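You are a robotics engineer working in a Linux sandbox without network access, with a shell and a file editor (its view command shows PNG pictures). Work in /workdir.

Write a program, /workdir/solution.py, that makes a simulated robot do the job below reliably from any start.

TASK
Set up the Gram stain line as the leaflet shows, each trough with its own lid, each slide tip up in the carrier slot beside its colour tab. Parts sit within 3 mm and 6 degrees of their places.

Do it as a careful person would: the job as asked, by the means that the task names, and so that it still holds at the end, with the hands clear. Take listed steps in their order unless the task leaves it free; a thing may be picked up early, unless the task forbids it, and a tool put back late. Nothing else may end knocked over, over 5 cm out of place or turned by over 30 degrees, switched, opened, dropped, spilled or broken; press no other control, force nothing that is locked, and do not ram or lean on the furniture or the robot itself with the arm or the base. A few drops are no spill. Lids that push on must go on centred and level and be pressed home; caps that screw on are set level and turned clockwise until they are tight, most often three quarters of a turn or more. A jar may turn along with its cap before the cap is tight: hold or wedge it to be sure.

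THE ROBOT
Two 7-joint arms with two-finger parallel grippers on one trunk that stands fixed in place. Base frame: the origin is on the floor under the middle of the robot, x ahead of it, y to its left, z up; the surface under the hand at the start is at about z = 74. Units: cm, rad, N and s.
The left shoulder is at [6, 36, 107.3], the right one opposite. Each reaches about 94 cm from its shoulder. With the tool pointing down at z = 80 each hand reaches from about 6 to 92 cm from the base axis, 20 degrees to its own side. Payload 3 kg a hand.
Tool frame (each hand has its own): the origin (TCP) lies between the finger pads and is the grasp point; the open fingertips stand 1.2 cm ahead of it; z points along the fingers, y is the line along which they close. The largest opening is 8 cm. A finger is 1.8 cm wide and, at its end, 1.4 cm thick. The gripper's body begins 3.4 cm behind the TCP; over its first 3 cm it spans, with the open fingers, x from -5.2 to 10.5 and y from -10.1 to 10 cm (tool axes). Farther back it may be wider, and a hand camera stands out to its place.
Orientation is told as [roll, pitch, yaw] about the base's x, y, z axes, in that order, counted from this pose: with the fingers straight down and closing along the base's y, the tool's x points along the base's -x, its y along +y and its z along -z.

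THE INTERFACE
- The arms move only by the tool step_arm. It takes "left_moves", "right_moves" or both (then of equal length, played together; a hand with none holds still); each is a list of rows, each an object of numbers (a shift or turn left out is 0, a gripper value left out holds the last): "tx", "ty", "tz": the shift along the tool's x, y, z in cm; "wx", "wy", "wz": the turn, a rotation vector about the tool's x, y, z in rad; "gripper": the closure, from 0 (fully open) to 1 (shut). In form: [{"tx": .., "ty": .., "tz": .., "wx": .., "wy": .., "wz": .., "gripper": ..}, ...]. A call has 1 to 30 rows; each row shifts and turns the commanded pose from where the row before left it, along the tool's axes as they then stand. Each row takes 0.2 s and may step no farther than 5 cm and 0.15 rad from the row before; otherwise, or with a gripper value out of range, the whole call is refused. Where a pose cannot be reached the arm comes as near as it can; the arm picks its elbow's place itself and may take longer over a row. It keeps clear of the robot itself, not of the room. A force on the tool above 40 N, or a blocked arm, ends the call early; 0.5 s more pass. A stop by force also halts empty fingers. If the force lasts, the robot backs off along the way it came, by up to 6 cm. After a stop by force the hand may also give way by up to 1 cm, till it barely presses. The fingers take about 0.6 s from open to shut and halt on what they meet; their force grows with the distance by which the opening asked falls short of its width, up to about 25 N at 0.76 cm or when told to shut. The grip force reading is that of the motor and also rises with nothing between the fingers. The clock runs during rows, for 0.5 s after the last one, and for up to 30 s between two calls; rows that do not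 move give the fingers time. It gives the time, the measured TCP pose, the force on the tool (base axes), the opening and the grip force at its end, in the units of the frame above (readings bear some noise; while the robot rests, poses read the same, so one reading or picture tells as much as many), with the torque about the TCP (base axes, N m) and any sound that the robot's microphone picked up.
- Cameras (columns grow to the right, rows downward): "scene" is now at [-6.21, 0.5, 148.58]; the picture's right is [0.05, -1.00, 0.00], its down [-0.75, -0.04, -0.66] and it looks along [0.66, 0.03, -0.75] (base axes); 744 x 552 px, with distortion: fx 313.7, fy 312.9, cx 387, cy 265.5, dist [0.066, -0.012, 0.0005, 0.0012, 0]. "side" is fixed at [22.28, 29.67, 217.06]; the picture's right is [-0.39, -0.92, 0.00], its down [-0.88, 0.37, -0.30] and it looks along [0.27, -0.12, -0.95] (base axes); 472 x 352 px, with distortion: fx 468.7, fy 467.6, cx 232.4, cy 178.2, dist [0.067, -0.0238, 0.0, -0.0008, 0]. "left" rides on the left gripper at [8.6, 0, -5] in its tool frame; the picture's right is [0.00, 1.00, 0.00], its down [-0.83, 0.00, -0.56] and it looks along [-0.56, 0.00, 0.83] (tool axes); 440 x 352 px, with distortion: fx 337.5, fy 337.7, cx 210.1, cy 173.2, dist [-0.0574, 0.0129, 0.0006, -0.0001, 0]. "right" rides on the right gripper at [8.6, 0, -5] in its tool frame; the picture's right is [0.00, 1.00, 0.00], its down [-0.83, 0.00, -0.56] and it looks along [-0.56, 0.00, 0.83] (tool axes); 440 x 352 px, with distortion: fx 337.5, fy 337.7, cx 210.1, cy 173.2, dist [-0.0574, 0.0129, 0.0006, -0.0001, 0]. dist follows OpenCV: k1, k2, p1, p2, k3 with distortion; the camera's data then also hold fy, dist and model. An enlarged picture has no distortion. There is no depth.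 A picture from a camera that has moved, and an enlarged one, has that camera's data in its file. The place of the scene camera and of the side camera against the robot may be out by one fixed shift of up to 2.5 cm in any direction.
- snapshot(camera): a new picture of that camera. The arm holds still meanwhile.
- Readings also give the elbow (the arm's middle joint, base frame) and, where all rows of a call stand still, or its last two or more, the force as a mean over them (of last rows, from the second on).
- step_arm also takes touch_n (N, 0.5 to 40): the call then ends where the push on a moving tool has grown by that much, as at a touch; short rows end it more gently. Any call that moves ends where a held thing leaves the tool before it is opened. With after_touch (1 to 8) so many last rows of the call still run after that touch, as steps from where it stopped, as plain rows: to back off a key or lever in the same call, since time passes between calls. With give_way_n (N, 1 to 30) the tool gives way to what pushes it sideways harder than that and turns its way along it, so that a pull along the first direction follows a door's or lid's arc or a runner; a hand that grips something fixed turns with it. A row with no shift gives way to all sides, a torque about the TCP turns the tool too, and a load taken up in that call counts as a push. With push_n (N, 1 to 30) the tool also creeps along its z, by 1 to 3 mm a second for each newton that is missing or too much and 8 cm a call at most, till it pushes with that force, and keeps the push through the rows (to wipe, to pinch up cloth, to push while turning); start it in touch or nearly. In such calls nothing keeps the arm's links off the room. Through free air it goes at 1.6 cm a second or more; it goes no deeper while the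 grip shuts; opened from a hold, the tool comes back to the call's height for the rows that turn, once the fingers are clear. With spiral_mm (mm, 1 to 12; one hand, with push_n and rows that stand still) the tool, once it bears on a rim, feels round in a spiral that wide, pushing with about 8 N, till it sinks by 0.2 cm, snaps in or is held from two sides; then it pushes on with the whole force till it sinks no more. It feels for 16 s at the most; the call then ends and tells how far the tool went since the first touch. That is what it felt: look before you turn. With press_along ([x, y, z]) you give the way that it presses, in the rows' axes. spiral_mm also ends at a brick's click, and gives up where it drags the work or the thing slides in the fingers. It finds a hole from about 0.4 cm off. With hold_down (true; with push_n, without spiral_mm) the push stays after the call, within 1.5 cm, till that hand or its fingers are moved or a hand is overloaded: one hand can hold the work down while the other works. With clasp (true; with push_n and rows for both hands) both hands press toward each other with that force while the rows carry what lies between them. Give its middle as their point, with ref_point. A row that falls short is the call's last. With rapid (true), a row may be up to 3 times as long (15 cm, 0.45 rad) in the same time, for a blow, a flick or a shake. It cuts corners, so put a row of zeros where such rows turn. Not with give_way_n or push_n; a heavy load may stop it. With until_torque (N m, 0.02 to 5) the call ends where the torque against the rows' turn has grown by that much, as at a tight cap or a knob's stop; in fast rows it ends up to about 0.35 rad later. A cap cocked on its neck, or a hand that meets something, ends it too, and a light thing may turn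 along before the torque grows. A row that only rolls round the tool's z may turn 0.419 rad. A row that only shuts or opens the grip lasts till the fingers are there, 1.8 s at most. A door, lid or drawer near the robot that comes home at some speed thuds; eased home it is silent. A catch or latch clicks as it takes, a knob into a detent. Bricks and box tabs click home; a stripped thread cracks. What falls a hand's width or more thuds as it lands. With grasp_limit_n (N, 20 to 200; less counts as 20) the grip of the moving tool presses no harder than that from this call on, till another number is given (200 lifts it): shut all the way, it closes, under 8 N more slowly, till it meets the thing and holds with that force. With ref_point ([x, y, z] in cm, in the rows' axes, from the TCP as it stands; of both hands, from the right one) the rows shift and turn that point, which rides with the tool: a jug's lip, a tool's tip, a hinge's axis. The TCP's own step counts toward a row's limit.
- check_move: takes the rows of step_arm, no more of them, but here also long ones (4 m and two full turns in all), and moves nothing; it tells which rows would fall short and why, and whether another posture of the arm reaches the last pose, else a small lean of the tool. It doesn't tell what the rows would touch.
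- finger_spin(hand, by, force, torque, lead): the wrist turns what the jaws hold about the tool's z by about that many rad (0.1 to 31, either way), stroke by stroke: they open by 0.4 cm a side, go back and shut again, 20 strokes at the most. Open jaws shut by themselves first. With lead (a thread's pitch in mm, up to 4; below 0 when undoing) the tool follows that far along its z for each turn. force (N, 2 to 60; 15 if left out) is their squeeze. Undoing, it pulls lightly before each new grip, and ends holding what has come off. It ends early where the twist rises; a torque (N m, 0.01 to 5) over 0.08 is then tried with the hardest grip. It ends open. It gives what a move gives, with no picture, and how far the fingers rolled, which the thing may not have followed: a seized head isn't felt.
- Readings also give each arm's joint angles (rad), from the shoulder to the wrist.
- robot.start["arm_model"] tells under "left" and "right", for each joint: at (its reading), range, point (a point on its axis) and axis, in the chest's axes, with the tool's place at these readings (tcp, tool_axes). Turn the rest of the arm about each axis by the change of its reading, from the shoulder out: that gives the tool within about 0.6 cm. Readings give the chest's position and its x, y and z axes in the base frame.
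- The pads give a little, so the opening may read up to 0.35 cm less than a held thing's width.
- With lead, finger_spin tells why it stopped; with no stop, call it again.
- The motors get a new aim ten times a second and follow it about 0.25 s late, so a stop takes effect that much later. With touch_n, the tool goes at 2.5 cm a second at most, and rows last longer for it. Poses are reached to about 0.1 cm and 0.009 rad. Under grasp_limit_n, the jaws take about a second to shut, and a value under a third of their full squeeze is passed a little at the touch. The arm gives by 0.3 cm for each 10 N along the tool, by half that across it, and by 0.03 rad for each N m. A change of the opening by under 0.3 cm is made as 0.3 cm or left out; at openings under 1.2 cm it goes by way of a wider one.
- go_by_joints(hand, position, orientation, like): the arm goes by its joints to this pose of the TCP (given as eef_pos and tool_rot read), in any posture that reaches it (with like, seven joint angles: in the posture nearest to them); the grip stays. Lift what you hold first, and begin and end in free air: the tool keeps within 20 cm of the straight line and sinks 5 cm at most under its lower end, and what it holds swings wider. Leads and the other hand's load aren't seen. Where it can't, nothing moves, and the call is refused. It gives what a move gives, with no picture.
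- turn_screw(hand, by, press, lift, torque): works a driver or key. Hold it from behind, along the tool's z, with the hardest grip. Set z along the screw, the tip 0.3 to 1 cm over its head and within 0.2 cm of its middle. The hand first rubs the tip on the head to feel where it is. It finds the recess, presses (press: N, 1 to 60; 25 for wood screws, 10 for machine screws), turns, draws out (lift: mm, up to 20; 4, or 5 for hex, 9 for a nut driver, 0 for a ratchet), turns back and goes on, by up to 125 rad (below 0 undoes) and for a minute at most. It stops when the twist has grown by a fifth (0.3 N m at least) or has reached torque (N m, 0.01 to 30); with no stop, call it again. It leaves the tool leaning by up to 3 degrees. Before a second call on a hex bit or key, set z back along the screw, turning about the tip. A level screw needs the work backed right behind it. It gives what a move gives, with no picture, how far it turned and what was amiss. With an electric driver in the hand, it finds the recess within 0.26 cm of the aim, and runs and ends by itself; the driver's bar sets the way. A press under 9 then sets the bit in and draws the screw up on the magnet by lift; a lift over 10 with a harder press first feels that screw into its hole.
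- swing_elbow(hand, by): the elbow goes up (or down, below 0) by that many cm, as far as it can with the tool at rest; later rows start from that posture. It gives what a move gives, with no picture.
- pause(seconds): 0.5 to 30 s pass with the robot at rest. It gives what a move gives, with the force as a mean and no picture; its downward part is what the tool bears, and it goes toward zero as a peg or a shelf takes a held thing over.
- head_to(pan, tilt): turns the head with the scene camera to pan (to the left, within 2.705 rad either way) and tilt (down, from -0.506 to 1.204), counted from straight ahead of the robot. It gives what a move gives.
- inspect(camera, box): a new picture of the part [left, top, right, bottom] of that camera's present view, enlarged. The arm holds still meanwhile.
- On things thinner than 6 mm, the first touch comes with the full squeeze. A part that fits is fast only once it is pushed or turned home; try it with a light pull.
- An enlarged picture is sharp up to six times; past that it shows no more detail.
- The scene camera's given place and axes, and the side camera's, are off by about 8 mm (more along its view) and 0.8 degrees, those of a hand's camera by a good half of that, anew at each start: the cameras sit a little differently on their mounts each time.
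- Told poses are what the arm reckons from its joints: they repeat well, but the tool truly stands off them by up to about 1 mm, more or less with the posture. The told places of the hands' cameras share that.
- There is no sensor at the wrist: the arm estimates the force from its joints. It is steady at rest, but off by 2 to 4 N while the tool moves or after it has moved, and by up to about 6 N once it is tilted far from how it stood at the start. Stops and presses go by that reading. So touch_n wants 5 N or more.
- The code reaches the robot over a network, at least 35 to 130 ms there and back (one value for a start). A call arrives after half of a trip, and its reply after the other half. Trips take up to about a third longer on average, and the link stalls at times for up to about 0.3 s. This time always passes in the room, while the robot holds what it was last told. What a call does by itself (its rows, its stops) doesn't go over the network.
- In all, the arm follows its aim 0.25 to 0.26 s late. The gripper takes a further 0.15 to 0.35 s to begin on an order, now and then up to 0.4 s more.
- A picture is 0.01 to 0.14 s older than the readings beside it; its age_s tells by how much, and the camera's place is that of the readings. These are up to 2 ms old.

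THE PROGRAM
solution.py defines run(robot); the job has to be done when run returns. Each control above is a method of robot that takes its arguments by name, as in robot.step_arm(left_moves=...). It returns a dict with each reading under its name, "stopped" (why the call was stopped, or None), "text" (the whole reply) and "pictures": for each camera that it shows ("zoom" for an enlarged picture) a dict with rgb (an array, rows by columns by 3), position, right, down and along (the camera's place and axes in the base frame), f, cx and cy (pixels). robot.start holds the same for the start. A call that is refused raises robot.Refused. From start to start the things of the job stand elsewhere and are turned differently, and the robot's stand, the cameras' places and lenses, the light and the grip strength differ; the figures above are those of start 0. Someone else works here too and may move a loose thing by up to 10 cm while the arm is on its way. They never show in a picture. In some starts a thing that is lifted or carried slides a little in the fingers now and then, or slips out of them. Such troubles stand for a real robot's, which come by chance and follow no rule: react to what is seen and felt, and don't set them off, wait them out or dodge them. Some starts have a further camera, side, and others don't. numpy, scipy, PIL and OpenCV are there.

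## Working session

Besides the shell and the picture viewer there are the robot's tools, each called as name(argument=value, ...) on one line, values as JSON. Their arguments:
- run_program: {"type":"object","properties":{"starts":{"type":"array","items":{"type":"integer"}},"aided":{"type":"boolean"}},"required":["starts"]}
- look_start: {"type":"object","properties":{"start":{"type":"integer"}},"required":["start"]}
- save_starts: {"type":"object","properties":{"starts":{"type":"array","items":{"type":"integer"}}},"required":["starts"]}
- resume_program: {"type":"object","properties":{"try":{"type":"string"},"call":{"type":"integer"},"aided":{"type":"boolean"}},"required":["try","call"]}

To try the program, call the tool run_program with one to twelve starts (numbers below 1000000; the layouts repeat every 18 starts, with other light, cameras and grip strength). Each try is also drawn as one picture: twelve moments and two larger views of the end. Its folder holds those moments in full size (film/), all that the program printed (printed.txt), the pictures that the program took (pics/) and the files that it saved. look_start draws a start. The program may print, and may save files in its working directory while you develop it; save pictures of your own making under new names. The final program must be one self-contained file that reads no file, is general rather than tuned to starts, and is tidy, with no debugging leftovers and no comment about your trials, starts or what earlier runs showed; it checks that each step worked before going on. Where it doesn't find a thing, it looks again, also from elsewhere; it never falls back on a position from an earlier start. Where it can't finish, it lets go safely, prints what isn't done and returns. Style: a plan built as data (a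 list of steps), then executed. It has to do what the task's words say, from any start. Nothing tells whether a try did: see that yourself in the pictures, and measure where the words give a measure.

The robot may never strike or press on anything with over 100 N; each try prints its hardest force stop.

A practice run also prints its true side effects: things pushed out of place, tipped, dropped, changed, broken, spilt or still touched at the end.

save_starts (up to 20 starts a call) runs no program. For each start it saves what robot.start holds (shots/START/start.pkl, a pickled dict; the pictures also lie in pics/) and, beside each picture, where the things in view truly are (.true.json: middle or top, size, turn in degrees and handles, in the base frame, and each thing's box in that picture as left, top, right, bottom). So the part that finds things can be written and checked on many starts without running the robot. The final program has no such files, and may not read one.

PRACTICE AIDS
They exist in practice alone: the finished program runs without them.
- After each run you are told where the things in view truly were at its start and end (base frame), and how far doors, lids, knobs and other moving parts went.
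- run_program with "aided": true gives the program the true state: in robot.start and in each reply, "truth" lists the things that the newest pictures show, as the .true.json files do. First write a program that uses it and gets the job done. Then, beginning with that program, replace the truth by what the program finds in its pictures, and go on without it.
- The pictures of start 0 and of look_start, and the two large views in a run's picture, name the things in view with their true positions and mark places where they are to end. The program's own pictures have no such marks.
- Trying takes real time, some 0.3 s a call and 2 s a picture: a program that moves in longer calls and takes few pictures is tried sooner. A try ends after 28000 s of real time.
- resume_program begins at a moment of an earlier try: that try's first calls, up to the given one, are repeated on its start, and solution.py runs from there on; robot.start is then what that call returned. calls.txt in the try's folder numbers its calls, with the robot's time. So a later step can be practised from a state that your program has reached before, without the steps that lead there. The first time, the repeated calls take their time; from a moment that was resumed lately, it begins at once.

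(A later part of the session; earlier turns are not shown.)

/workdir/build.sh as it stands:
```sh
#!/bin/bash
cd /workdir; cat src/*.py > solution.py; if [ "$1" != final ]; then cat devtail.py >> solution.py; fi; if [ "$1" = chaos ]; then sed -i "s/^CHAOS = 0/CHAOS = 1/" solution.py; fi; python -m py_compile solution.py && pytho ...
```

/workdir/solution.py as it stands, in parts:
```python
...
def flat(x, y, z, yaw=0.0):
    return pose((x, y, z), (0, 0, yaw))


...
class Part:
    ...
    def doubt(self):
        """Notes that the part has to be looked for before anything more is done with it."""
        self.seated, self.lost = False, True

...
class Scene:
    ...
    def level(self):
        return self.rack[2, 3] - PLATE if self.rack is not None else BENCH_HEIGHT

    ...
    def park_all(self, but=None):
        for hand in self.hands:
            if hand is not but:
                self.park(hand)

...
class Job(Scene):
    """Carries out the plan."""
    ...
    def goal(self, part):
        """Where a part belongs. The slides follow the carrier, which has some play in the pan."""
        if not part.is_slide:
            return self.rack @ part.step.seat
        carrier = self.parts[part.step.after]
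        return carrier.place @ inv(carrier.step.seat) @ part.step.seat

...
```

```bash
cd /workdir && cat devtail.py; echo ------; cat tmp/flip.py; echo ------; cat tmp/h77.py; echo -----; cat tmp/dumpstate.py; ls runs | tail -50
```

```text
# ================================================================ dev hooks
import pickle as _pk, os as _os, time as _tm, traceback as _tb
from PIL import Image as _I, ImageDraw as _D
np.set_printoptions(precision=2, suppress=True, linewidth=200)
_S = dict(n=0, clock=0, pic=0, t0=_tm.time(), rec=[])
def _log(*a):
    with open('log.txt', 'a') as f: print('%5.1f' % _S['clock'], *a, file=f)
def _pp(T):
    if T is None: return 'None'
    e = Rotation.from_matrix(T[:3, :3]).as_euler('xyz'); return '[%.2f %.2f %.2f|%.3f %.3f %.3f]' % (*T[:3, 3], *e)
def _true(p):
    c = p.step.colour; t = _S.get('T', {}).get({'trough': c + ' stain trough', 'lid': c + ' trough lid', 'drip pan': 'drip pan', 'carrier': 'slide carrier', 'slide': c + '-tipped slide'}[p.step.kind])
    return 'TRUE %s yaw %s tilt %s z %s' % (t['centre'], t.get('yaw'), t.get('tilt'), t.get('foot_top_z')) if t else ''
class _Proxy:
    def __init__(s, r): s._r = r; s.start = r.start; s.Refused = r.Refused
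    def __getattr__(s, name):
        def call(**kw):
            rep = getattr(s._r, name)(**kw); _S['n'] += 1
            _S['clock'] = rep.get('clock', _S['clock'])
            if _S['clock'] > 1500 or _tm.time() - _S['t0'] > 3000: raise SystemError('dev budget')
            for t in rep.get('truth', ()): _S.setdefault('T', {})[t['name']] = t
            with open('rec.pk', 'ab') as f: _pk.dump((name, kw, rep), f)
            if name == 'step_arm':
                h = 'left' if 'left_moves' in kw else 'right'
                _log('  #%d' % _S['n'], h[0], len(kw[h + '_moves']), {k: v for k, v in kw.items() if 'moves' not in k} or '', rep[h + '_eef_pos'], rep[h + '_tool_rot'], 'F', rep[h + '_force'], 'o', rep[h + '_opening'], (rep['stopped'] or '').split('): ')[-1][:32], [k + str(v)[:80] for k, v in rep.items() if 'out of reach' in k] or '', [str(v) for k, v in rep.items() if 'sound' in k or 'hear' in k] or '')
            elif name == 'go_by_joints': _log('  #%d UNWIND' % _S['n'], rep[kw['hand'] + '_joint angles'], rep['stopped'])
            elif name == 'swing_elbow': _log('  #%d swing' % _S['n'], rep[kw['hand'] + '_elbow'], rep[kw['hand'] + '_joint angles'])
            elif name == 'check_move' and 'short' in rep['text']: _log('  #%d check' % _S['n'], rep['text'])
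            return rep
        return call
def _draw(view, items, tag):
    im = np.clip(view.rgb * 150, 0, 255); I = _I.fromarray((255 * (im / 255) ** 0.8).astype(np.uint8)); d = _D.Draw(I)
    for sh, pl in items:
        line = outline(view, sh, pl)
        if len(line.points):
            for u, v in view.project(apply(pl, line.points)): d.point([u + .5, v + .5], fill=(0, 255, 0))
    if view.size[0] == 440: I = I.rotate(180)
    _D.Draw(I).text((2, 2), '%d %s' % (_S['n'], tag), fill=(255, 255, 0)); _os.makedirs('ov', exist_ok=True)
    _S['pic'] += 1; I.save('ov/%03d_%03d_%s.jpg' % (_S['n'], _S['pic'], tag), quality=88)
_track, _settle, _fit, _align = track, settle, fit, align
def track(view, shape, place, spread, pivot=None):
    r = _track(view, shape, place, spread, pivot); pv = flat(*place[:3, 3], yaw_of(place)) if pivot is None else pivot
    _log('    track', shape.colour, _pp(inv(pv) @ r[0] @ inv(place) @ pv), '%.2f' % r[1]); _draw(view, [(shape, r[0])], 'track'); return r
def settle(view, shape, place, spread, reaches=(4, 3, 2), pivot=None):
    r = _settle(view, shape, place, spread, reaches, pivot)
    if view.size[0] == 440 or len(shape.blocks) > 5 or spread[0] == 0.15: _log('    settle', shape.colour, _pp(r[0]), '%.2f' % r[1]); _draw(view, [(shape, r[0])], 'settle')
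    return r
def fit(sights, spread, reaches=(5, 3, 2), start=None):
    r = _fit(sights, spread, reaches, start)
    if len(spread) != 6 or spread[0] == 1.5: _log('    fit', np.array2string(r[0], precision=3), np.array(r[1]))
    return r
def _tag(job, sh):
    for n in ('RACK', 'RACK_PLATE', 'STAND', 'LEAFLET'):
        if sh is globals()[n]: return n
    for k, p in job.parts.items():
        if p.shape is sh: return k
    return float(2 * abs(sh.highs[0, 1]))
def _dumpview(job, v): return dict({k: getattr(v, k) for k in ('told', 'pose', 'focal', 'centre', 'distortion', 'size')}, rgb=v.rgb.astype(np.float16), things=[(_tag(job, sh), pl) for sh, pl in v.things])
def _truth(p):
    c = p.step.colour; return _S.get('T', {}).get({'trough': c + ' stain trough', 'lid': c + ' trough lid', 'drip pan': 'drip pan', 'carrier': 'slide carrier', 'slide': c + '-tipped slide'}[p.step.kind])
_identify = Scene.identify
def identify(self, views, part, target, guesses):
    t = _tm.process_time(); r = _identify(self, views, part, target, guesses)
    _pk.dump(dict(views=[_dumpview(self, v) for v in views], key=(part.step.kind, part.step.colour), target=target, guesses=guesses, truth=_truth(part), result=r, rack=self.rack), open('id_%03d.pk' % _S['n'], 'wb'))
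    _log('IDENT', part.name, len(views), 'target', target, r is not None and ((r @ part.shape.middle)[:3, 3], 'tilt %.0f' % np.degrees(tilt_of(r))), _true(part), '(%.0fs)' % (_tm.process_time() - t))
    return r
Scene.identify = identify
def _wrap(cls, name, show=None):
    f = getattr(cls, name)
    def g(self, *a, **k):
        t = _tm.process_time(); r = f(self, *a, **k)
        _log(name, *[x.name for x in a if hasattr(x, 'name')], show(self, r, *a) if show else '', '(%.1fs)' % (_tm.process_time() - t)); return r
    setattr(cls, name, g)
_wrap(Scene, 'find_rack', lambda s, r: _pp(s.rack)); _wrap(Scene, 'calibrate', lambda s, r, h: (_pp(s.rack), h.camera.bench_colour))
_wrap(Scene, 'find_stand', lambda s, r: (r, _pp(s.stand), _pp(s.leaflet)))
_wrap(Scene, 'survey', lambda s, r: [p.name for p in s.parts.values() if p.lost]); _wrap(Scene, 'find_again', lambda s, r, *a: _pp(r)); _wrap(Job, 'review', lambda s, r: [p.name for p in s.parts.values() if not p.seated]); _wrap(Job, 'free_spots', lambda s, r, *a: len(r))
_wrap(Job, 'choose', lambda s, r, *a: r and (r.hand.name, r.grip.width, _pp(r.goal @ r.grip.tcp @ DOWN), _pp(a[0].place @ r.grip.tcp @ DOWN)))
_wrap(Job, 'inspect_seat', lambda s, r, v, p: (p.seated, _pp(p.place))); _wrap(Job, 'detour'); _wrap(Job, 'recover')
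_wrap(Job, 'pick', lambda s, r, p, t: (r, _pp(t.hand.refuge), _true(p))); _wrap(Job, 'check_hold', lambda s, r, h: (_pp(h.aim @ h.held), _true(h.load)))
_wrap(Job, 'release', lambda s, r, h, p: (_pp(p.place), _true(p)))
CHAOS = 0
if CHAOS:
    _carry = Job.carry
    def carry(self, hand, goal):
        part = hand.load; rng = _S.setdefault('rng', np.random.default_rng(int(abs(self.robot.start['left_eef_pos'][0]) * 1000)))
        if not hasattr(part, 'dropped') and not part.is_slide:
            part.dropped = True
            if rng.random() < {'trough': .6, 'lid': .25, 'drip pan': .6, 'carrier': .9}[part.step.kind]:
                a, b = self.route(hand, hand.aim, goal @ inv(hand.held), hand.load, hand.held)
                d = np.linalg.norm(a[:2, 3] - b[:2, 3]); f = min(rng.uniform(2, 16) / d, .85)
                ca, cb = hand.coordinates(a), hand.coordinates(b)
                c = ca + f * (cb - ca); c[2] += 1; c[3:5] += rng.uniform(-1, 1, 2) * (.45, .2) * (part.step.kind != 'lid'); e = c + (cb - ca) * min(7 / d, 1 - f) * (1, 1, 0, 0, 0, 1)
                hand.move([a, leaning_pose(c)], 3.5)
                try: hand.play(hand.leg(hand.aim, leaning_pose(e), 3.5) + [leaning_pose(e)], opening=min(8, hand.opening + 1.5))
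                except Trouble: pass
                hand.grip(0)
                _log('CHAOS', part.name); raise Trouble('dropped on purpose')
        return _carry(self, hand, goal)
    Job.carry = carry
    _plan = make_plan
    _do = Job.do_step
    def do_step(self, part):
        if part.is_slide: part.seated = True; part.shape = Shape([block(.01, .01, 0, .01)] + slide_shape('blue').blocks) if 0 else part.shape
        else: _do(self, part)
    Job.do_step = do_step
_run = run
def run(robot):
    _pk.dump(robot.start, open('rec.pk', 'wb'))
    try: _run(_Proxy(robot))
    except Exception: print(_tb.format_exc()); _log(_tb.format_exc())
    print('clock', _S['clock'], 'real %.0f' % (_tm.time() - _S['t0']), 'calls', _S['n'])
------
# test hook: every lid is let fall upside down once
_carry2 = Job.carry
def carry(self, hand, goal):
    part = hand.load; rng = _S.setdefault('rng', np.random.default_rng(int(abs(self.robot.start['right_eef_pos'][0]) * 1000) + SEED))
    if part.step.kind == 'lid' and not hasattr(part, 'flipped') and hand.opening < 2:
        for k in range(200):
            x, y = rng.uniform(-13, 4), rng.uniform(-30, 28)
            if x > -9 and -12 < y: continue
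            mid = apply(self.rack, (x, y, 0))
            yaw = hand.easy_yaw(pose(mid)) + rng.uniform(-2.4, 2.4); lean = rng.uniform(1.6, 1.75)
            up = tool_pose(mid[0], mid[1], self.level() + 22, 0, 0, yaw)
            over = up @ pose(turn=(0, lean, 0))
            if over[2, 0] < 0: over = up @ pose(turn=(0, -lean, 0))
            if (over @ hand.held)[2, 2] > -0.02: continue
            low = over
            while min(self.clearance(sh, raised(low, -.5) @ off, part) for sh, off in ((hand.shape(), np.eye(4)), (part.shape, hand.held))) > 1.5 and lowest(hand.shape(), low) > self.level() + 2.5 and lowest(part.shape, low @ hand.held) > self.level() + 2: low = raised(low, -.5)
            if low[2, 3] > self.level() + 12 or not np.isfinite(hand.strain(up)) or over[0, 2] < -0.1 or over[1, 2] * hand.side > 0.3: continue
            a = at_height(hand.aim, up[2, 3])
            if hand.can_follow([a, up, over, low, over, up]): break
        else: _log('NOFLIP'); part.flipped = True; return _carry2(self, hand, goal)
        part.flipped = True
        hand.move([a, up, over, low], 3.5)
        try: hand.grip(7)
        except Trouble: pass
        held, hand.held = hand.held, np.eye(4); spot = flat(*(low @ held)[:2, 3], self.level())
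        hand.move([backed(low, 3) if low[2, 2] < 0 else low, over, up], 3.5); hand.load = None; part.place = spot
        _log('CHAOS', part.name, mid); raise Trouble('dropped on purpose')
    return _carry2(self, hand, goal)
Job.carry = carry
_do2 = Job.do_step
def do_step(self, part):
    if part.step.kind not in ('trough', 'lid'): part.seated = True; part.place = part.place
    else: _do2(self, part)
Job.do_step = do_step
Job.review = lambda self: self.park_all()
------
_p2 = Job.prepare
def prepare(self):
    _p2(self)
    for k, p in self.parts.items():
        if k[0] in ('trough', 'lid', 'drip pan'): p.place, p.seated, p.lost = self.goal(p), True, False
    c = self.parts['carrier', 'black']; c.place = flat(54, -4, self.level()); c.doubt()
    for p in self.parts.values():
        if p.is_slide: p.seated = True
Job.prepare = prepare
Job.review = lambda self: self.park_all()
-----
"""RUN:CALL ... -> tmp/states.pkl : the job's state when that call has returned"""
import sys,os,pickle,tempfile,base64,zlib
sys.path.insert(0,'/workdir')
from tmp.replay import *
from multiprocessing import Pool
class Stop(BaseException): pass
def one(arg):
    run,call=arg.split(':'); call=int(call)
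    os.chdir(tempfile.mkdtemp()); ns={}; src=open('/workdir/runs/%s/solution.py'%run).read()
    exec(compile(src,'s','exec'),ns); ns['_draw']=lambda *a:None; ns['_log']=lambda *a:None; ns['print']=lambda *a:None
    ns['_pk']=type('x',(),dict(dump=staticmethod(lambda *a:None)))
    import glob; ids=sorted(glob.glob('/workdir/runs/%s/id_*.pk'%run)); queue=[pickle.load(open(f,'rb'))['result'] for f in ids]
    ns['Scene'].identify=lambda *a:queue.pop(0)
    jobs=[]; init=ns['Job'].__init__
    def i2(s,r): jobs.append(s); init(s,r)
    ns['Job'].__init__=i2
    class R(Replay):
        def __getattr__(s,name):
            if s.n>=call: raise Stop
            return Replay.__getattr__(s,name)
    r=R(run)
    try: ns['run'](r)
    except Stop: pass
    j=jobs[0]; L=lambda a:None if a is None else np.asarray(a).tolist()
    st=dict(rack=L(j.rack),stand=L(j.stand),leaflet=L(j.leaflet),cams=[(L(c.correction),L(c.bench_colour)) for c in [h.camera for h in j.hands]+[j.head]],
      parts={k:(L(p.place),bool(p.seated),bool(p.lost)) for k,p in j.parts.items()},start={k:r.start[k] for k in ('chest position','arm_model','left_joint angles','right_joint angles','head pan, tilt')},
      pos=r.R[r.n][2].get('left_eef_pos'),clock=r.R[r.n][2].get('clock'))
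    print(arg,r.n,r.R[r.n][0],st['clock'],[k for k,v in st['parts'].items() if not v[1]],flush=True); return st
if __name__=='__main__':
    with Pool(2) as P: S=P.map(one,sys.argv[1:],1)
    open('/workdir/tmp/states.py','w').write('_STATES = '+repr(S)+'''
_prepare = Job.prepare
_init = Job.__init__
def __init__(self, robot):
    st = min(_STATES, key=lambda s: abs(s['clock'] - robot.start['clock'])); self.st = st
    robot.start = {**robot.start, **st['start']}; robot.start['pictures'] = robot.snapshot(camera='scene')['pictures']; _init(self, robot)
def prepare(self):
    st = self.st; A = lambda a: None if a is None else np.array(a)
    self.rack, self.stand, self.leaflet = A(st['rack']), A(st['stand']), A(st['leaflet'])
    for c, (a, b) in zip([h.camera for h in self.hands] + [self.head], st['cams']): c.correction, c.bench_colour = A(a), A(b)
    self.parts = {(s.kind, s.colour): Part(s) for s in make_plan(TIP_COLOURS)}
    for k, (pl, se, lo) in st['parts'].items(): p = self.parts[k]; p.place, p.seated, p.lost, p.dropped = A(pl), se, lo, True
Job.prepare, Job.__init__ = prepare, __init__
''')
023_start48
023_start49
023_start51
023_start52
024_start62
024_start63
024_start64
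024_start65
024_start66
024_start67
024_start68
024_start69
024_start70
024_start71
024_start72
024_start73
025_start74
025_start75
025_start76
025_start77
025_start78
025_start79
026_start77
027_start77
028_start77
029_start77
030_start80
030_start81
030_start82
030_start83
030_start84
030_start85
030_start86
030_start87
030_start88
030_start89
030_start90
030_start91
031_start100
031_start101
031_start102
031_start103
031_start92
031_start93
031_start94
031_start95
031_start96
031_start97
031_start98
031_start99
```

```bash
cd /workdir && cp solution.py tmp/solution_v6_final.py && ./build.sh && (echo "SEED = 1"; cat tmp/flip.py) >> solution.py && python -m py_compile solution.py && sed -n 66,125p src/g_job.py
```

```text
            effort = grip.cost + hand.effort(take) + 0.3 * sum(earlier is grip for earlier in part.tried)
            for goal in goals if np.isfinite(effort) else ():
                leave = goal @ grip.tcp
                cost = effort + hand.effort(leave)
                if np.isfinite(cost):
                    winding = abs(hand.coordinates(take)[5] - hand.coordinates(leave)[5])
                    camera_beyond = leave[:3, 0] @ self.rack[:3, 0] > 0.5
                    cost += 0.1 * winding + camera_beyond * (6 if part.is_slide else 0.7)
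                    queue.append((cost, len(queue), False, Transfer(hand, grip, goal)))
        heapq.heapify(queue)
        while queue:
            cost, number, complete, transfer = heapq.heappop(queue)
            if complete:
                yield transfer
                continue
            if id(transfer.grip) not in at_origin:
                at_origin[id(transfer.grip)] = self.crowding(part, origin, transfer.grip)
            cost += at_origin[id(transfer.grip)]
            cost += self.crowding(part, transfer.goal, transfer.grip) if np.isfinite(cost) else 0
            if np.isfinite(cost):
                heapq.heappush(queue, (cost, number, True, transfer))

    def feasible(self, part, transfer):
        """Whether the arm can really follow a transfer, from where it is now."""
        hand, grip, goal = transfer
        take, leave = part.place @ grip.tcp, goal @ grip.tcp
        above = backed(take, LOOK_BACK)
        approach = self.route(hand, hand.aim, above) + [above] if apart(hand.aim, above) > 2 else []
        return hand.can_follow(approach + [take] + self.route(hand, take, leave, part, inv(grip.tcp))
                               + [leave, backed(leave, LOOK_BACK)])

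    def choose(self, part, transfers):
        """The first of the transfers that is feasible, or None."""
        for transfer in itertools.islice(transfers, 30):
            self.park_all(but=transfer.hand)
            if self.feasible(part, transfer):
                return transfer
        return None

    def free_spots(self, part, seat):
        """Frames on bare bench near a part, in all their free yaws, for a hand that also reaches the seat."""
        self.park_all()
        view = self.watch(self.rack, 24, 56, 0)
        footprint = [(x, y, 0) for x in span(6.5, 0.8) for y in span(4, 0.8)]
        middles = [at_height(self.rack @ flat(x, y, 0), self.level()) for x in (-14, -7, 0, 7) for y in span(48, 4)]
        groups = []
        for middle in sorted(middles, key=lambda middle: apart(middle, part.place)):
            if len(groups) < 8 and any(hand.reaches(middle) and hand.reaches(seat) for hand in self.hands):
                spots = [middle @ flat(0, 0, 0, yaw) for yaw in np.arange(6) * np.pi / 6]
                spots = [spot for spot in spots if self.clearance(part.shape, spot, part) > 2 and np.quantile(
                    contrast(view.sample(view.project(apply(spot, footprint)), 1.5), np.ones(3)), 0.97) < 0.35]
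                groups += [spots + [spot @ HALF_TURN for spot in spots]] if spots else []
        return sum(groups, [])

    def detour(self, part, seat, every):
        """A transfer to a free spot, on which the part is nearer to upright or easier to take on from; or None."""
        grips = self.with_room(part, every)
        spots = self.free_spots(part, seat) if grips else []
        for number, rest in enumerate(part.rests[:part.nearest_rest(part.place)[0] + 1]):
            verdicts = {}
```

run_program(starts=[96,3], aided=true)

```text
start 96: the program ran to its end; ended at 584 s after 273 calls; force stops 0; side effects: none; picture: runs/032_start96/film.png
truly, at the start (base frame, cm): purple stain trough middle [78.1, -32.7, 77.0], turned 65.0 degrees; purple trough lid middle [84.1, 47.6, 75.3], turned 116.0 degrees; brown stain trough middle [59.0, 34.4, 77.0], turned -82.0 degrees; brown trough lid middle [62.3, -28.6, 75.3], turned -87.0 degrees; white stain trough middle [76.9, -21.2, 77.0], turned -74.0 degrees; white trough lid middle [81.4, 34.5, 75.3], turned 33.0 degrees; red stain trough middle [60.5, 45.8, 77.0], turned -180.0 degrees; red trough lid middle [58.8, -19.0, 75.3], turned -118.0 degrees; drip pan middle [54.2, 14.7, 75.1], turned 0.0 degrees; slide carrier middle [55.7, -3.5, 75.7], turned 7.0 degrees; green-tipped slide middle [82.5, 6.2, 78.6], turned -90.0 degrees; pink-tipped slide middle [82.5, 23.0, 78.6], turned -90.0 degrees; blue-tipped slide middle [82.5, -5.0, 78.6], turned -90.0 degrees; yellow-tipped slide middle [82.2, 11.8, 78.6], turned -90.0 degrees; orange-tipped slide middle [82.5, 17.4, 78.6], turned -90.0 degrees; white-tipped slide middle [82.3, 0.6, 78.6], turned -90.0 degrees
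truly, at the end (base frame, cm): purple stain trough middle [70.1, 25.3, 77.5], turned 90.0 degrees; purple trough lid middle [70.1, 25.3, 81.1], turned 90.0 degrees; brown stain trough middle [70.1, 17.7, 77.5], turned -90.0 degrees; brown trough lid middle [70.1, 17.8, 81.1], turned -89.0 degrees; white stain trough middle [70.2, 10.2, 77.5], turned -90.0 degrees; white trough lid middle [70.2, 10.2, 81.1], turned 90.0 degrees; red stain trough middle [70.2, 2.5, 77.5], turned -90.0 degrees; red trough lid middle [70.1, 2.5, 81.1], turned 90.0 degrees; drip pan middle [54.2, 14.7, 75.1], turned 0.0 degrees; slide carrier middle [55.7, -3.5, 75.7], turned 7.0 degrees; green-tipped slide middle [82.5, 6.2, 78.6], turned -90.0 degrees; pink-tipped slide middle [82.5, 23.0, 78.6], turned -90.0 degrees; blue-tipped slide middle [82.5, -5.0, 78.6], turned -90.0 degrees; yellow-tipped slide middle [82.2, 11.8, 78.6], turned -90.0 degrees; orange-tipped slide middle [82.5, 17.4, 78.6], turned -90.0 degrees; white-tipped slide middle [82.3, 0.6, 78.6], turned -90.0 degrees
purple lid: it slipped out of the left hand
brown lid: dropped on purpose
red lid: dropped on purpose
The stain line is set up.
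clock 584.1 real 815 calls 273

start 3: the program ran to its end; ended at 629 s after 310 calls; force stops 0; side effects: none; picture: runs/032_start3/film.png
truly, at the start (base frame, cm): purple stain trough middle [67.3, -43.8, 77.0], turned -139.0 degrees; purple trough lid middle [73.4, 23.8, 75.3], turned 180.0 degrees; brown stain trough middle [43.8, 20.3, 77.0], turned -86.0 degrees; brown trough lid middle [51.6, -45.8, 75.3], turned -142.0 degrees; white stain trough middle [64.8, -31.1, 77.0], turned -88.0 degrees; white trough lid middle [61.6, 18.9, 75.3], turned -83.0 degrees; red stain trough middle [53.3, 31.4, 77.0], turned -34.0 degrees; red trough lid middle [50.8, -29.9, 75.3], turned -82.0 degrees; drip pan middle [39.6, 6.8, 75.1], turned -1.0 degrees; slide carrier middle [40.9, -18.1, 75.7], turned -33.0 degrees; green-tipped slide middle [67.6, -8.8, 78.6], turned -90.0 degrees; pink-tipped slide middle [67.5, 8.0, 78.6], turned -90.0 degrees; blue-tipped slide middle [67.6, -20.0, 78.6], turned -90.0 degrees; yellow-tipped slide middle [67.3, -3.2, 78.6], turned -90.0 degrees; orange-tipped slide middle [67.5, 2.4, 78.6], turned -90.0 degrees; white-tipped slide middle [67.3, -14.4, 78.6], turned -90.0 degrees
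truly, at the end (base frame, cm): purple stain trough middle [55.3, 10.3, 77.5], turned -90.0 degrees; purple trough lid middle [55.3, 10.2, 81.1], turned -90.0 degrees; brown stain trough middle [55.3, 2.8, 77.5], turned -90.0 degrees; brown trough lid middle [55.3, 2.7, 81.1], turned 90.0 degrees; white stain trough middle [55.2, -4.8, 77.5], turned -90.0 degrees; white trough lid middle [55.2, -4.8, 81.1], turned -90.0 degrees; red stain trough middle [55.2, -12.5, 77.5], turned 90.0 degrees; red trough lid middle [55.2, -12.5, 81.1], turned 90.0 degrees; drip pan middle [35.6, 6.9, 75.1], turned 1.0 degrees; slide carrier middle [40.9, -18.1, 75.7], turned -33.0 degrees; green-tipped slide middle [67.6, -8.8, 78.6], turned -90.0 degrees; pink-tipped slide middle [67.5, 8.0, 78.6], turned -90.0 degrees; blue-tipped slide middle [67.6, -20.0, 78.6], turned -90.0 degrees; yellow-tipped slide middle [67.3, -3.2, 78.6], turned -90.0 degrees; orange-tipped slide middle [67.5, 2.4, 78.6], turned -90.0 degrees; white-tipped slide middle [67.3, -14.4, 78.6], turned -90.0 degrees
purple lid: dropped on purpose
brown lid: dropped on purpose
brown lid: it was not found
red lid: dropped on purpose
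The stain line is set up.
clock 628.8 real 882 calls 310
```

```bash
cd /workdir && for r in 032_start96 032_start3; do echo == $r; grep -E "CHAOS|NOFLIP|IDENT|choose|^ *[0-9.]+ pick|release|inspect_seat|find_again|Trace" runs/$r/log.txt | grep -E "lid|NOFLIP|Trace" | cut -c1-230; done
```

```text
== 032_start96
216.3 choose purple lid ('left', 1.4, '[69.30 25.31 82.41|0.000 -0.200 0.004]', '[83.17 47.19 76.61|0.000 -0.200 0.457]') (0.8s)
228.9 pick purple lid (True, '[84.11 47.70 73.89|0.005 -0.001 0.456]', 'TRUE [84.1, 47.6, 75.3] yaw 116.0 tilt 0 z [74.0, 76.6]') (1.3s)
240.9 release left purple lid ('[63.23 -6.27 93.39|0.004 0.237 -2.601]', 'TRUE [70.9, -13.5, 76.5] yaw 8.0 tilt 14 z [73.9, 79.2]') (0.0s)
263.8 IDENT purple lid 4 target [ 72.23 -13.77  75.31] (array([ 70.94, -13.44,  76.37]), 'tilt 14') TRUE [70.9, -13.5, 76.5] yaw 8.0 tilt 14 z [73.9, 79.2] (42s)
263.8 find_again purple lid [70.94 -13.12 75.11|0.038 0.247 -1.414] (43.1s)
300.1 choose purple lid ('left', 1.4, '[69.30 25.31 82.52|0.000 -0.420 0.004]', '[70.82 -13.02 77.94|0.038 -0.173 -1.430]') (1.0s)
312.2 pick purple lid (True, '[70.88 -13.34 75.11|0.033 0.250 -1.422]', 'TRUE [70.9, -13.5, 76.5] yaw 8.0 tilt 14 z [73.9, 79.2]') (1.0s)
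328.0 release left purple lid ('[70.30 25.36 79.64|-0.002 0.002 0.005]', 'TRUE [70.1, 25.3, 81.1] yaw 90.0 tilt 0 z [79.8, 82.4]') (0.0s)
328.0 inspect_seat purple lid (True, '[70.10 25.32 79.81|0.000 0.000 0.004]') (1.6s)
334.6 choose brown lid ('right', 1.4, '[69.33 17.71 82.52|0.000 -0.420 0.004]', '[61.64 -28.77 76.72|0.000 -0.420 0.059]') (0.6s)
346.5 pick brown lid (True, '[62.56 -28.65 73.88|-0.004 -0.009 0.057]', 'TRUE [62.3, -28.7, 75.3] yaw -87.0 tilt 0 z [74.0, 76.6]') (2.8s)
371.4 CHAOS brown lid [ 68.02 -12.65  74.51]
374.5 release right brown lid ('[71.08 -12.61 74.01|0.000 0.000 0.000]', 'TRUE [75.0, -19.9, 75.3] yaw 35.0 tilt 0 z [74.0, 76.6]') (0.0s)
401.1 IDENT brown lid 4 target [ 75.08 -19.61  75.31] (array([ 75.1 , -19.83,  75.13]), 'tilt 0') TRUE [75.0, -19.9, 75.3] yaw 35.0 tilt 0 z [74.0, 76.6] (9s)
401.1 find_again brown lid [75.10 -19.83 74.01|0.000 0.000 -0.954] (10.1s)
401.1 choose brown lid ('right', 1.4, '[69.33 17.71 82.47|-0.000 -0.300 0.004]', '[75.56 -20.48 76.67|0.000 -0.300 2.187]') (0.6s)
422.3 pick brown lid (True, '[74.97 -19.85 73.92|-0.000 0.000 -0.949]', 'TRUE [75.0, -19.9, 75.3] yaw 35.0 tilt 0 z [74.0, 76.6]') (2.4s)
438.9 release right brown lid ('[70.27 17.79 79.67|-0.002 0.002 -3.135]', 'TRUE [70.1, 17.8, 81.1] yaw -89.0 tilt 0 z [79.8, 82.4]') (0.0s)
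438.9 inspect_seat brown lid (True, '[70.13 17.72 79.81|0.000 0.000 0.004]') (1.7s)
447.8 choose white lid ('left', 3.6, '[70.16 10.12 82.34|0.000 0.100 -1.566]', '[81.18 34.38 76.54|0.000 0.100 -2.560]') (1.3s)
461.6 pick white lid (True, '[81.40 34.35 73.93|0.000 0.000 2.147]', 'TRUE [81.5, 34.4, 75.3] yaw 33.0 tilt 0 z [74.0, 76.6]') (1.4s)
476.2 release left white lid ('[70.26 10.17 79.69|0.002 -0.001 3.141]', 'TRUE [70.2, 10.2, 81.1] yaw 90.0 tilt 0 z [79.8, 82.4]') (0.0s)
476.2 inspect_seat white lid (True, '[70.16 10.12 79.81|0.000 0.000 0.004]') (2.0s)
482.6 choose red lid ('right', 1.4, '[70.20 2.52 82.26|0.000 -0.000 0.004]', '[58.97 -19.05 76.46|0.000 -0.000 -0.487]') (0.7s)
493.5 pick red lid (True, '[58.92 -18.92 73.87|0.000 0.001 2.656]', 'TRUE [58.8, -18.9, 75.3] yaw -118.0 tilt 0 z [74.0, 76.6]') (1.9s)
515.4 CHAOS red lid [66.38 -6.7  74.51]
518.7 release right red lid ('[68.92 -7.15 74.01|0.000 0.000 0.000]', 'TRUE [76.7, -15.0, 75.3] yaw 122.0 tilt 0 z [74.0, 76.6]') (0.0s)
543.4 IDENT red lid 4 target [ 76.42 -15.15  75.31] (array([ 76.72, -14.91,  75.14]), 'tilt 0') TRUE [76.7, -15.0, 75.3] yaw 122.0 tilt 0 z [74.0, 76.6] (10s)
543.4 find_again red lid [76.73 -14.92 74.01|0.000 0.000 0.553] (10.8s)
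543.4 choose red lid ('right', 1.4, '[70.20 2.52 82.26|0.000 -0.000 0.004]', '[76.73 -14.92 76.46|0.000 -0.000 0.553]') (0.6s)
565.8 pick red lid (True, '[76.73 -14.87 73.89|-0.002 -0.001 0.548]', 'TRUE [76.6, -14.9, 75.3] yaw 122.0 tilt 0 z [74.0, 76.6]') (0.8s)
578.1 release right red lid ('[70.26 2.48 79.69|-0.008 -0.000 0.001]', 'TRUE [70.1, 2.5, 81.1] yaw 90.0 tilt 0 z [79.8, 82.4]') (0.0s)
578.1 inspect_seat red lid (True, '[70.20 2.52 79.81|0.000 0.000 0.004]') (1.6s)
== 032_start3
216.3 choose purple lid ('left', 1.4, '[55.10 10.42 82.18|0.000 -0.000 0.007]', '[73.13 23.99 76.38|0.000 -0.000 -1.570]') (0.7s)
228.8 pick purple lid (True, '[73.29 23.96 73.84|0.001 0.000 1.571]', 'TRUE [73.4, 23.8, 75.3] yaw 180.0 tilt 0 z [74.0, 76.6]') (0.9s)
247.7 CHAOS purple lid [43.52 16.09 74.43]
250.9 release left purple lid ('[45.88 16.71 73.93|0.000 0.000 0.000]', 'TRUE [46.5, 27.0, 75.3] yaw -163.0 tilt 0 z [74.0, 76.6]') (0.0s)
275.3 IDENT purple lid 4 target [46.38 26.71 75.23] (array([46.42, 27.07, 75.22]), 'tilt 0') TRUE [46.5, 27.0, 75.3] yaw -163.0 tilt 0 z [74.0, 76.6] (9s)
275.3 find_again purple lid [46.42 27.08 73.93|0.000 0.000 -1.263] (9.9s)
275.3 choose purple lid ('left', 1.4, '[55.10 10.42 82.18|0.000 -0.000 0.007]', '[46.42 27.08 76.38|0.000 -0.000 -1.263]') (0.4s)
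296.5 pick purple lid (True, '[46.33 27.09 73.87|-0.001 -0.000 -1.258]', 'TRUE [46.5, 27.0, 75.3] yaw -162.0 tilt 0 z [74.0, 76.6]') (1.0s)
310.1 release left purple lid ('[55.23 10.25 79.62|0.001 -0.002 0.011]', 'TRUE [55.2, 10.2, 81.1] yaw -89.0 tilt 0 z [79.8, 82.4]') (0.0s)
310.1 inspect_seat purple lid (True, '[55.10 10.42 79.73|0.000 0.000 0.007]') (2.0s)
317.1 choose brown lid ('right', 1.4, '[55.15 2.82 82.18|0.000 -0.000 0.007]', '[51.83 -45.77 76.38|0.000 -0.000 -0.902]') (0.7s)
326.6 pick brown lid (True, '[51.72 -45.95 73.95|-0.003 0.000 2.230]', 'TRUE [51.5, -45.9, 75.3] yaw -142.0 tilt 0 z [74.0, 76.6]') (1.0s)
352.7 CHAOS brown lid [43.69  1.23 74.43]
356.0 release right brown lid ('[45.90 2.26 73.93|0.000 0.000 0.000]', 'TRUE [45.2, 3.9, 78.3] yaw 105.0 tilt 42 z [73.6, 83.0]') (0.0s)
383.5 IDENT brown lid 4 target [46.9   4.26 75.23] False TRUE [45.2, 3.9, 78.3] yaw 105.0 tilt 42 z [73.6, 83.0] (57s)
437.5 choose white lid ('left', 3.6, '[55.20 -4.78 82.27|-0.000 -0.100 -1.564]', '[61.52 19.07 76.47|-0.000 -0.100 -1.440]') (2.3s)
448.6 pick white lid (True, '[61.48 19.01 73.88|0.001 0.003 0.135]', 'TRUE [61.6, 18.9, 75.3] yaw -83.0 tilt 0 z [74.0, 76.6]') (1.1s)
463.1 release left white lid ('[55.24 -4.81 79.63|0.001 -0.001 0.002]', 'TRUE [55.2, -4.8, 81.1] yaw -90.0 tilt 0 z [79.8, 82.4]') (0.0s)
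463.1 inspect_seat white lid (True, '[55.20 -4.78 79.73|0.000 0.000 0.007]') (1.6s)
470.8 choose red lid ('right', 1.4, '[54.45 -12.38 82.18|0.000 -0.000 0.007]', '[50.18 -29.94 76.38|0.000 0.000 0.143]') (1.0s)
479.9 pick red lid (True, '[50.93 -29.83 73.97|0.002 -0.000 0.136]', 'TRUE [50.8, -29.8, 75.3] yaw -82.0 tilt 0 z [74.0, 76.6]') (0.8s)
502.2 CHAOS red lid [42.95 10.12 74.43]
505.5 release right red lid ('[45.38 10.24 73.93|0.000 0.000 0.000]', 'TRUE [44.0, 10.8, 75.8] yaw 91.0 tilt 6 z [73.9, 77.6]') (0.0s)
531.8 IDENT red lid 4 target [44.38 10.74 75.23] (array([43.9 , 10.85, 75.73]), 'tilt 6') TRUE [44.0, 10.8, 75.8] yaw 91.0 tilt 6 z [73.9, 77.6] (10s)
531.8 find_again red lid [44.03 10.87 74.44|0.009 -0.105 0.026] (10.7s)
531.8 choose red lid ('left', 1.4, '[55.25 -12.38 82.18|0.000 -0.000 0.007]', '[43.78 10.84 76.88|0.009 -0.105 0.026]') (0.7s)
551.3 pick red lid (True, '[44.06 10.89 74.33|0.001 -0.104 0.021]', 'TRUE [44.0, 10.8, 75.8] yaw 91.0 tilt 6 z [73.9, 77.6]') (0.6s)
565.4 release left red lid ('[55.28 -12.41 79.59|-0.000 -0.003 0.008]', 'TRUE [55.2, -12.5, 81.1] yaw 90.0 tilt 0 z [79.8, 82.4]') (0.0s)
565.4 inspect_seat red lid (True, '[55.25 -12.38 79.73|0.000 0.000 0.007]') (1.4s)
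592.3 IDENT brown lid 4 target [43.9   3.76 75.23] (array([43.63,  3.82, 75.53]), 'tilt 3') TRUE [43.7, 3.7, 75.6] yaw 93.0 tilt 4 z [74.0, 77.2] (9s)
592.3 find_again brown lid [43.71 3.83 74.23|0.002 -0.060 0.050] (9.3s)
592.3 choose brown lid ('left', 1.4, '[55.15 2.82 82.18|0.000 -0.000 0.007]', '[43.56 3.82 76.67|0.002 -0.060 0.050]') (0.9s)
610.2 pick brown lid (True, '[43.72 3.80 74.20|-0.001 -0.060 0.058]', 'TRUE [43.7, 3.7, 75.6] yaw 93.0 tilt 4 z [74.0, 77.2]') (0.4s)
622.1 release left brown lid ('[55.28 2.77 79.65|0.002 0.002 0.005]', 'TRUE [55.3, 2.7, 81.1] yaw 90.0 tilt 0 z [79.8, 82.4]') (0.0s)
622.1 inspect_seat brown lid (True, '[55.15 2.82 79.73|0.000 0.000 0.007]') (1.5s)
```

```bash
cd /workdir && sed -n 140,165p runs/031_start96/calls.txt | cut -c1-220; cat runs/031_start96/printed.txt; grep -n -E "survey|release left white trough|release right red trough|inspect_seat red trough|release.*red trough" runs/032_start96/log.txt | cut -c1-200; grep -B6 -A6 "inspect_seat red trough" runs/032_start96/log.txt | cut -c1-200
```

```text
140 278.7 s step_arm
141 280.7 s step_arm
142 280.8 s snapshot
143 285.4 s step_arm
144 286.9 s swing_elbow
145 287.6 s check_move
146 291.3 s step_arm
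147 292.0 s check_move
148 292.1 s snapshot
149 297.3 s step_arm
150 298.5 s step_arm
151 298.6 s snapshot
152 303.6 s step_arm
153 304.6 s step_arm
154 306.6 s step_arm
155 310.9 s step_arm
156 312.8 s swing_elbow
157 312.9 s inspect
158 313.3 s check_move
159 317.0 s step_arm
160 317.1 s snapshot
161 317.2 s check_move
162 320.7 s step_arm
163 320.8 s snapshot
164 320.9 s check_move
165 324.6 s step_arm
brown lid: it slipped out of the right hand
brown lid: it was not found
teal drip pan: it met something above its place
teal drip pan: it met something above its place
black carrier: it has moved from where it was
black carrier: it has moved from where it was
brown lid: the hand met something on its way down
brown lid: the fingers did not close on it
brown lid: the hand met something on its way down
brown lid: the fingers did not close on it
brown lid: the fingers did not close on it
brown lid: the hand met something on its way down
brown lid: the fingers did not close on it
brown lid: the fingers did not close on it
brown lid: the hand met something on its way down
brown lid: the hand met something on its way down
Not done: brown lid
27: 63.9 survey [] (18.1s)
132:216.3 release left red trough ('[70.25 2.50 74.39|-0.002 0.002 -3.136]', 'TRUE [70.2, 2.5, 77.5] yaw -90.0 tilt 0 z [74.5, 80.5]') (0.0s)
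139:216.3 inspect_seat red trough (True, '[70.20 2.52 74.51|0.000 0.000 0.004]') (1.5s)
216.3     fit [-0.067 -0.016 -0.03   0.   ] [0.82 0.   0.27 0.97]
216.3     track red [-0.01 -0.03 -0.09|-0.002 0.002 0.005] 1.00
216.3     settle red [70.26 2.46 74.56|-0.002 -0.029 0.006] 0.77
216.3     settle red [70.05 2.46 74.45|-0.004 0.013 0.008] 0.98
216.3     settle red [69.97 3.20 74.95|0.240 0.001 0.031] 0.37
216.3     settle red [69.94 1.60 75.05|-0.266 0.004 -0.015] 0.42
216.3 inspect_seat red trough (True, '[70.20 2.52 74.51|0.000 0.000 0.004]') (1.5s)
216.3 choose purple lid ('left', 1.4, '[69.30 25.31 82.41|0.000 -0.200 0.004]', '[83.17 47.19 76.61|0.000 -0.200 0.457]') (0.8s)
222.4   #115 l 14  [81.96, 46.46, 84.3] [-0.005, -0.197, 0.457] F [0.8, 0.5, -0.5] o 2.57   
222.4     track purple [0.18 -0.04 -0.05|-0.000 0.000 0.002] 0.98
222.4     track purple [0.18 -0.04 -0.05|-0.000 0.000 0.002] 0.98
227.7   #118 l 16 {'touch_n': 7.0} [83.38, 47.27, 76.55] [0.005, -0.199, 0.455] F [-0.9, 1.6, 0.5] o 2.57   
228.9   #119 l 1 {'grasp_limit_n': 200} [83.38, 47.27, 76.52] [0.005, -0.199, 0.455] F [-0.9, 1.7, 0.6] o 1.32   
```

```bash
cd /workdir && sed -n 105,116p runs/032_start96/calls.txt; OMP_NUM_THREADS=1 ./py tmp/dumpstate.py 032_start96:115 && cat > tmp/h96.py <<'E'
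_p2 = Job.prepare
def prepare(self):
    _p2(self)
    p = self.parts['lid', 'purple']; p.place, p.seated, p.lost = self.goal(p), True, False
    c = self.parts['lid', 'brown']; c.place = flat(65, -10, self.level()); c.doubt()
Job.prepare = prepare
_do2 = Job.do_step
def do_step(self, part):
    if part.name != 'brown lid': part.seated = True
    else: _do2(self, part)
Job.do_step = do_step
Job.review = lambda self: self.park_all()
E
./build.sh && cat tmp/states.py tmp/h96.py >> solution.py && python -m py_compile solution.py
```

```text
105 199.7 s snapshot
106 204.9 s step_arm
107 205.1 s snapshot
108 208.9 s step_arm
109 209.0 s snapshot
110 213.1 s step_arm
111 214.3 s step_arm
112 216.3 s step_arm
113 216.4 s snapshot
114 218.9 s check_move
115 222.4 s step_arm
116 223.3 s check_move
032_start96:115 115 step_arm 222.4 [('lid', 'purple'), ('lid', 'brown'), ('lid', 'white'), ('lid', 'red'), ('drip pan', 'teal'), ('carrier', 'black'), ('slide', 'white'), ('slide', 'orange'), ('slide', 'yellow'), ('slide', 'blue'), ('slide', 'pink'), ('slide', 'green')]
```

resume_program(try="031_start96", call=156, aided=true)

```text
start 96: the program ran to its end; ended at 558 s after 95 calls; force stops 0; side effects: none; picture: runs/033_start96/film.png
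truly, at the start (base frame, cm): purple stain trough middle [78.1, -32.7, 77.0], turned 65.0 degrees; purple trough lid middle [84.1, 47.6, 75.3], turned 116.0 degrees; brown stain trough middle [59.0, 34.4, 77.0], turned -82.0 degrees; brown trough lid middle [62.3, -28.6, 75.3], turned -87.0 degrees; white stain trough middle [76.9, -21.2, 77.0], turned -74.0 degrees; white trough lid middle [81.4, 34.5, 75.3], turned 33.0 degrees; red stain trough middle [60.5, 45.8, 77.0], turned -180.0 degrees; red trough lid middle [58.8, -19.0, 75.3], turned -118.0 degrees; drip pan middle [54.2, 14.7, 75.1], turned 0.0 degrees; slide carrier middle [55.7, -3.5, 75.7], turned 7.0 degrees; green-tipped slide middle [82.5, 6.2, 78.6], turned -90.0 degrees; pink-tipped slide middle [82.5, 23.0, 78.6], turned -90.0 degrees; blue-tipped slide middle [82.5, -5.0, 78.6], turned -90.0 degrees; yellow-tipped slide middle [82.2, 11.8, 78.6], turned -90.0 degrees; orange-tipped slide middle [82.5, 17.4, 78.6], turned -90.0 degrees; white-tipped slide middle [82.3, 0.6, 78.6], turned -90.0 degrees
truly, at the end (base frame, cm): purple stain trough middle [70.1, 25.3, 77.5], turned 90.0 degrees; purple trough lid middle [70.1, 25.3, 81.1], turned 90.0 degrees; brown stain trough middle [70.1, 17.7, 77.5], turned -90.0 degrees; brown trough lid middle [70.2, 17.7, 81.1], turned 90.0 degrees; white stain trough middle [70.3, 10.2, 77.5], turned -90.0 degrees; white trough lid middle [81.4, 34.5, 75.3], turned 33.0 degrees; red stain trough middle [70.2, 2.5, 77.5], turned -90.0 degrees; red trough lid middle [58.8, -19.0, 75.3], turned -118.0 degrees; drip pan middle [54.2, 14.7, 75.1], turned 0.0 degrees; slide carrier middle [55.7, -3.5, 75.7], turned 7.0 degrees; green-tipped slide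 middle [82.5, 6.2, 78.6], turned -90.0 degrees; pink-tipped slide middle [82.5, 23.0, 78.6], turned -90.0 degrees; blue-tipped slide middle [82.5, -5.0, 78.6], turned -90.0 degrees; yellow-tipped slide middle [82.2, 11.8, 78.6], turned -90.0 degrees; orange-tipped slide middle [82.5, 17.4, 78.6], turned -90.0 degrees; white-tipped slide middle [82.3, 0.6, 78.6], turned -90.0 degrees
The stain line is set up.
clock 557.8 real 630 calls 95
```

```bash
cd /workdir && grep -E "CHAOS|NOFLIP|IDENT|choose|^ *[0-9.]+ pick|release|inspect_seat|find_again|Trace|free_spots|detour|check_hold|stop" runs/033_start96/log.txt | cut -c1-230
```

```text
332.3 IDENT brown lid 4 target [ 62.5  -10.    75.31] (array([61.49, -9.74, 75.48]), 'tilt 167') TRUE [61.4, -9.8, 75.7] yaw 107.0 tilt 167 z [73.1, 78.3] (34s)
332.3 find_again brown lid [61.19 -9.73 76.74|3.062 -0.219 0.317] (35.0s)
332.3 choose brown lid None (0.0s)
332.3 choose brown lid None (0.0s)
332.3 detour brown lid  (0.0s)
332.3 choose brown lid None (0.0s)
368.8 free_spots brown lid 72 (1.8s)
368.8 choose brown lid None (0.0s)
368.8 detour brown lid  (2.4s)
368.8 free_spots brown lid 72 (1.5s)
368.8 choose brown lid None (1.5s)
368.8 choose brown lid ('left', np.float64(4.808630766166621), '[55.81 37.73 75.52|0.000 -0.200 -2.090]', '[61.07 -9.84 75.54|0.000 0.019 -2.824]') (2.9s)
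414.2 pick brown lid (True, '[61.13 -10.05 76.82|3.067 -0.217 0.316]', 'TRUE [61.4, -10.0, 75.7] yaw 107.0 tilt 167 z [73.1, 78.3]') (1.1s)
419.5 check_hold left ('[55.70 38.13 81.88|3.073 -0.020 1.059]', 'TRUE [55.9, 38.2, 80.8] yaw 151.0 tilt 176 z [79.4, 82.3]') (0.6s)
428.0 release left brown lid ('[56.12 38.17 76.39|3.060 -0.001 1.050]', 'TRUE [56.3, 38.2, 75.3] yaw 150.0 tilt 180 z [74.0, 76.6]') (0.0s)
450.9 IDENT brown lid 4 target [57.12 38.67 75.31] (array([56.22, 38.16, 75.16]), 'tilt 179') TRUE [56.3, 38.2, 75.3] yaw 150.0 tilt 180 z [74.0, 76.6] (9s)
450.9 find_again brown lid [56.23 38.15 76.46|-3.129 -0.003 1.057] (10.2s)
450.9 choose brown lid None (0.0s)
450.9 choose brown lid None (0.0s)
450.9 detour brown lid  (0.0s)
450.9 choose brown lid None (0.0s)
465.8 free_spots brown lid 88 (0.5s)
465.8 choose brown lid None (0.0s)
465.8 detour brown lid  (1.2s)
465.8 free_spots brown lid 88 (0.4s)
465.8 choose brown lid ('left', np.float64(4.8), '[54.47 47.40 83.56|0.000 -1.046 -2.090]', '[53.97 34.15 76.20|-0.018 0.788 -2.098]') (2.3s)
482.5 pick brown lid (True, '[56.25 38.18 76.47|-3.131 0.001 1.059]', 'TRUE [56.3, 38.2, 75.3] yaw 150.0 tilt 180 z [74.0, 76.6]') (0.4s)
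487.8 check_hold left ('[54.09 46.64 83.42|0.010 1.315 -2.083]', 'TRUE [53.6, 45.7, 83.8] yaw 151.0 tilt 75 z [78.2, 89.3]') (0.5s)
496.4 release left brown lid ('[54.07 46.63 79.03|-0.008 1.306 -2.100]', 'TRUE [55.7, 49.5, 75.3] yaw 151.0 tilt 0 z [74.0, 76.6]') (0.0s)
520.5 IDENT brown lid 4 target [55.57 49.13 75.31] (array([55.64, 49.47, 75.24]), 'tilt 0') TRUE [55.7, 49.5, 75.3] yaw 151.0 tilt 0 z [74.0, 76.6] (9s)
520.5 find_again brown lid [55.64 49.48 74.01|0.000 0.000 1.062] (9.2s)
520.5 choose brown lid ('left', 1.4, '[70.13 17.72 82.26|0.000 -0.000 0.004]', '[55.64 49.48 76.46|0.000 -0.000 1.062]') (0.5s)
538.2 pick brown lid (True, '[55.54 49.53 73.88|0.004 -0.001 1.061]', 'TRUE [55.6, 49.5, 75.3] yaw 151.0 tilt 0 z [74.0, 76.6]') (1.0s)
543.2 check_hold left ('[70.07 17.72 83.49|-0.009 0.001 0.006]', 'TRUE [70.1, 17.7, 84.9] yaw 90.0 tilt 0 z [83.6, 86.2]') (0.1s)
545.2 check_hold left ('[70.18 17.73 81.20|0.000 0.001 0.006]', 'TRUE [70.2, 17.7, 82.6] yaw 90.0 tilt 0 z [81.3, 83.9]') (0.1s)
552.5 release left brown lid ('[70.22 17.70 79.64|-0.004 0.002 0.004]', 'TRUE [70.2, 17.7, 81.1] yaw 90.0 tilt 0 z [79.8, 82.4]') (0.0s)
552.5 inspect_seat brown lid (True, '[70.13 17.72 79.81|0.000 0.000 0.004]') (1.5s)
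```

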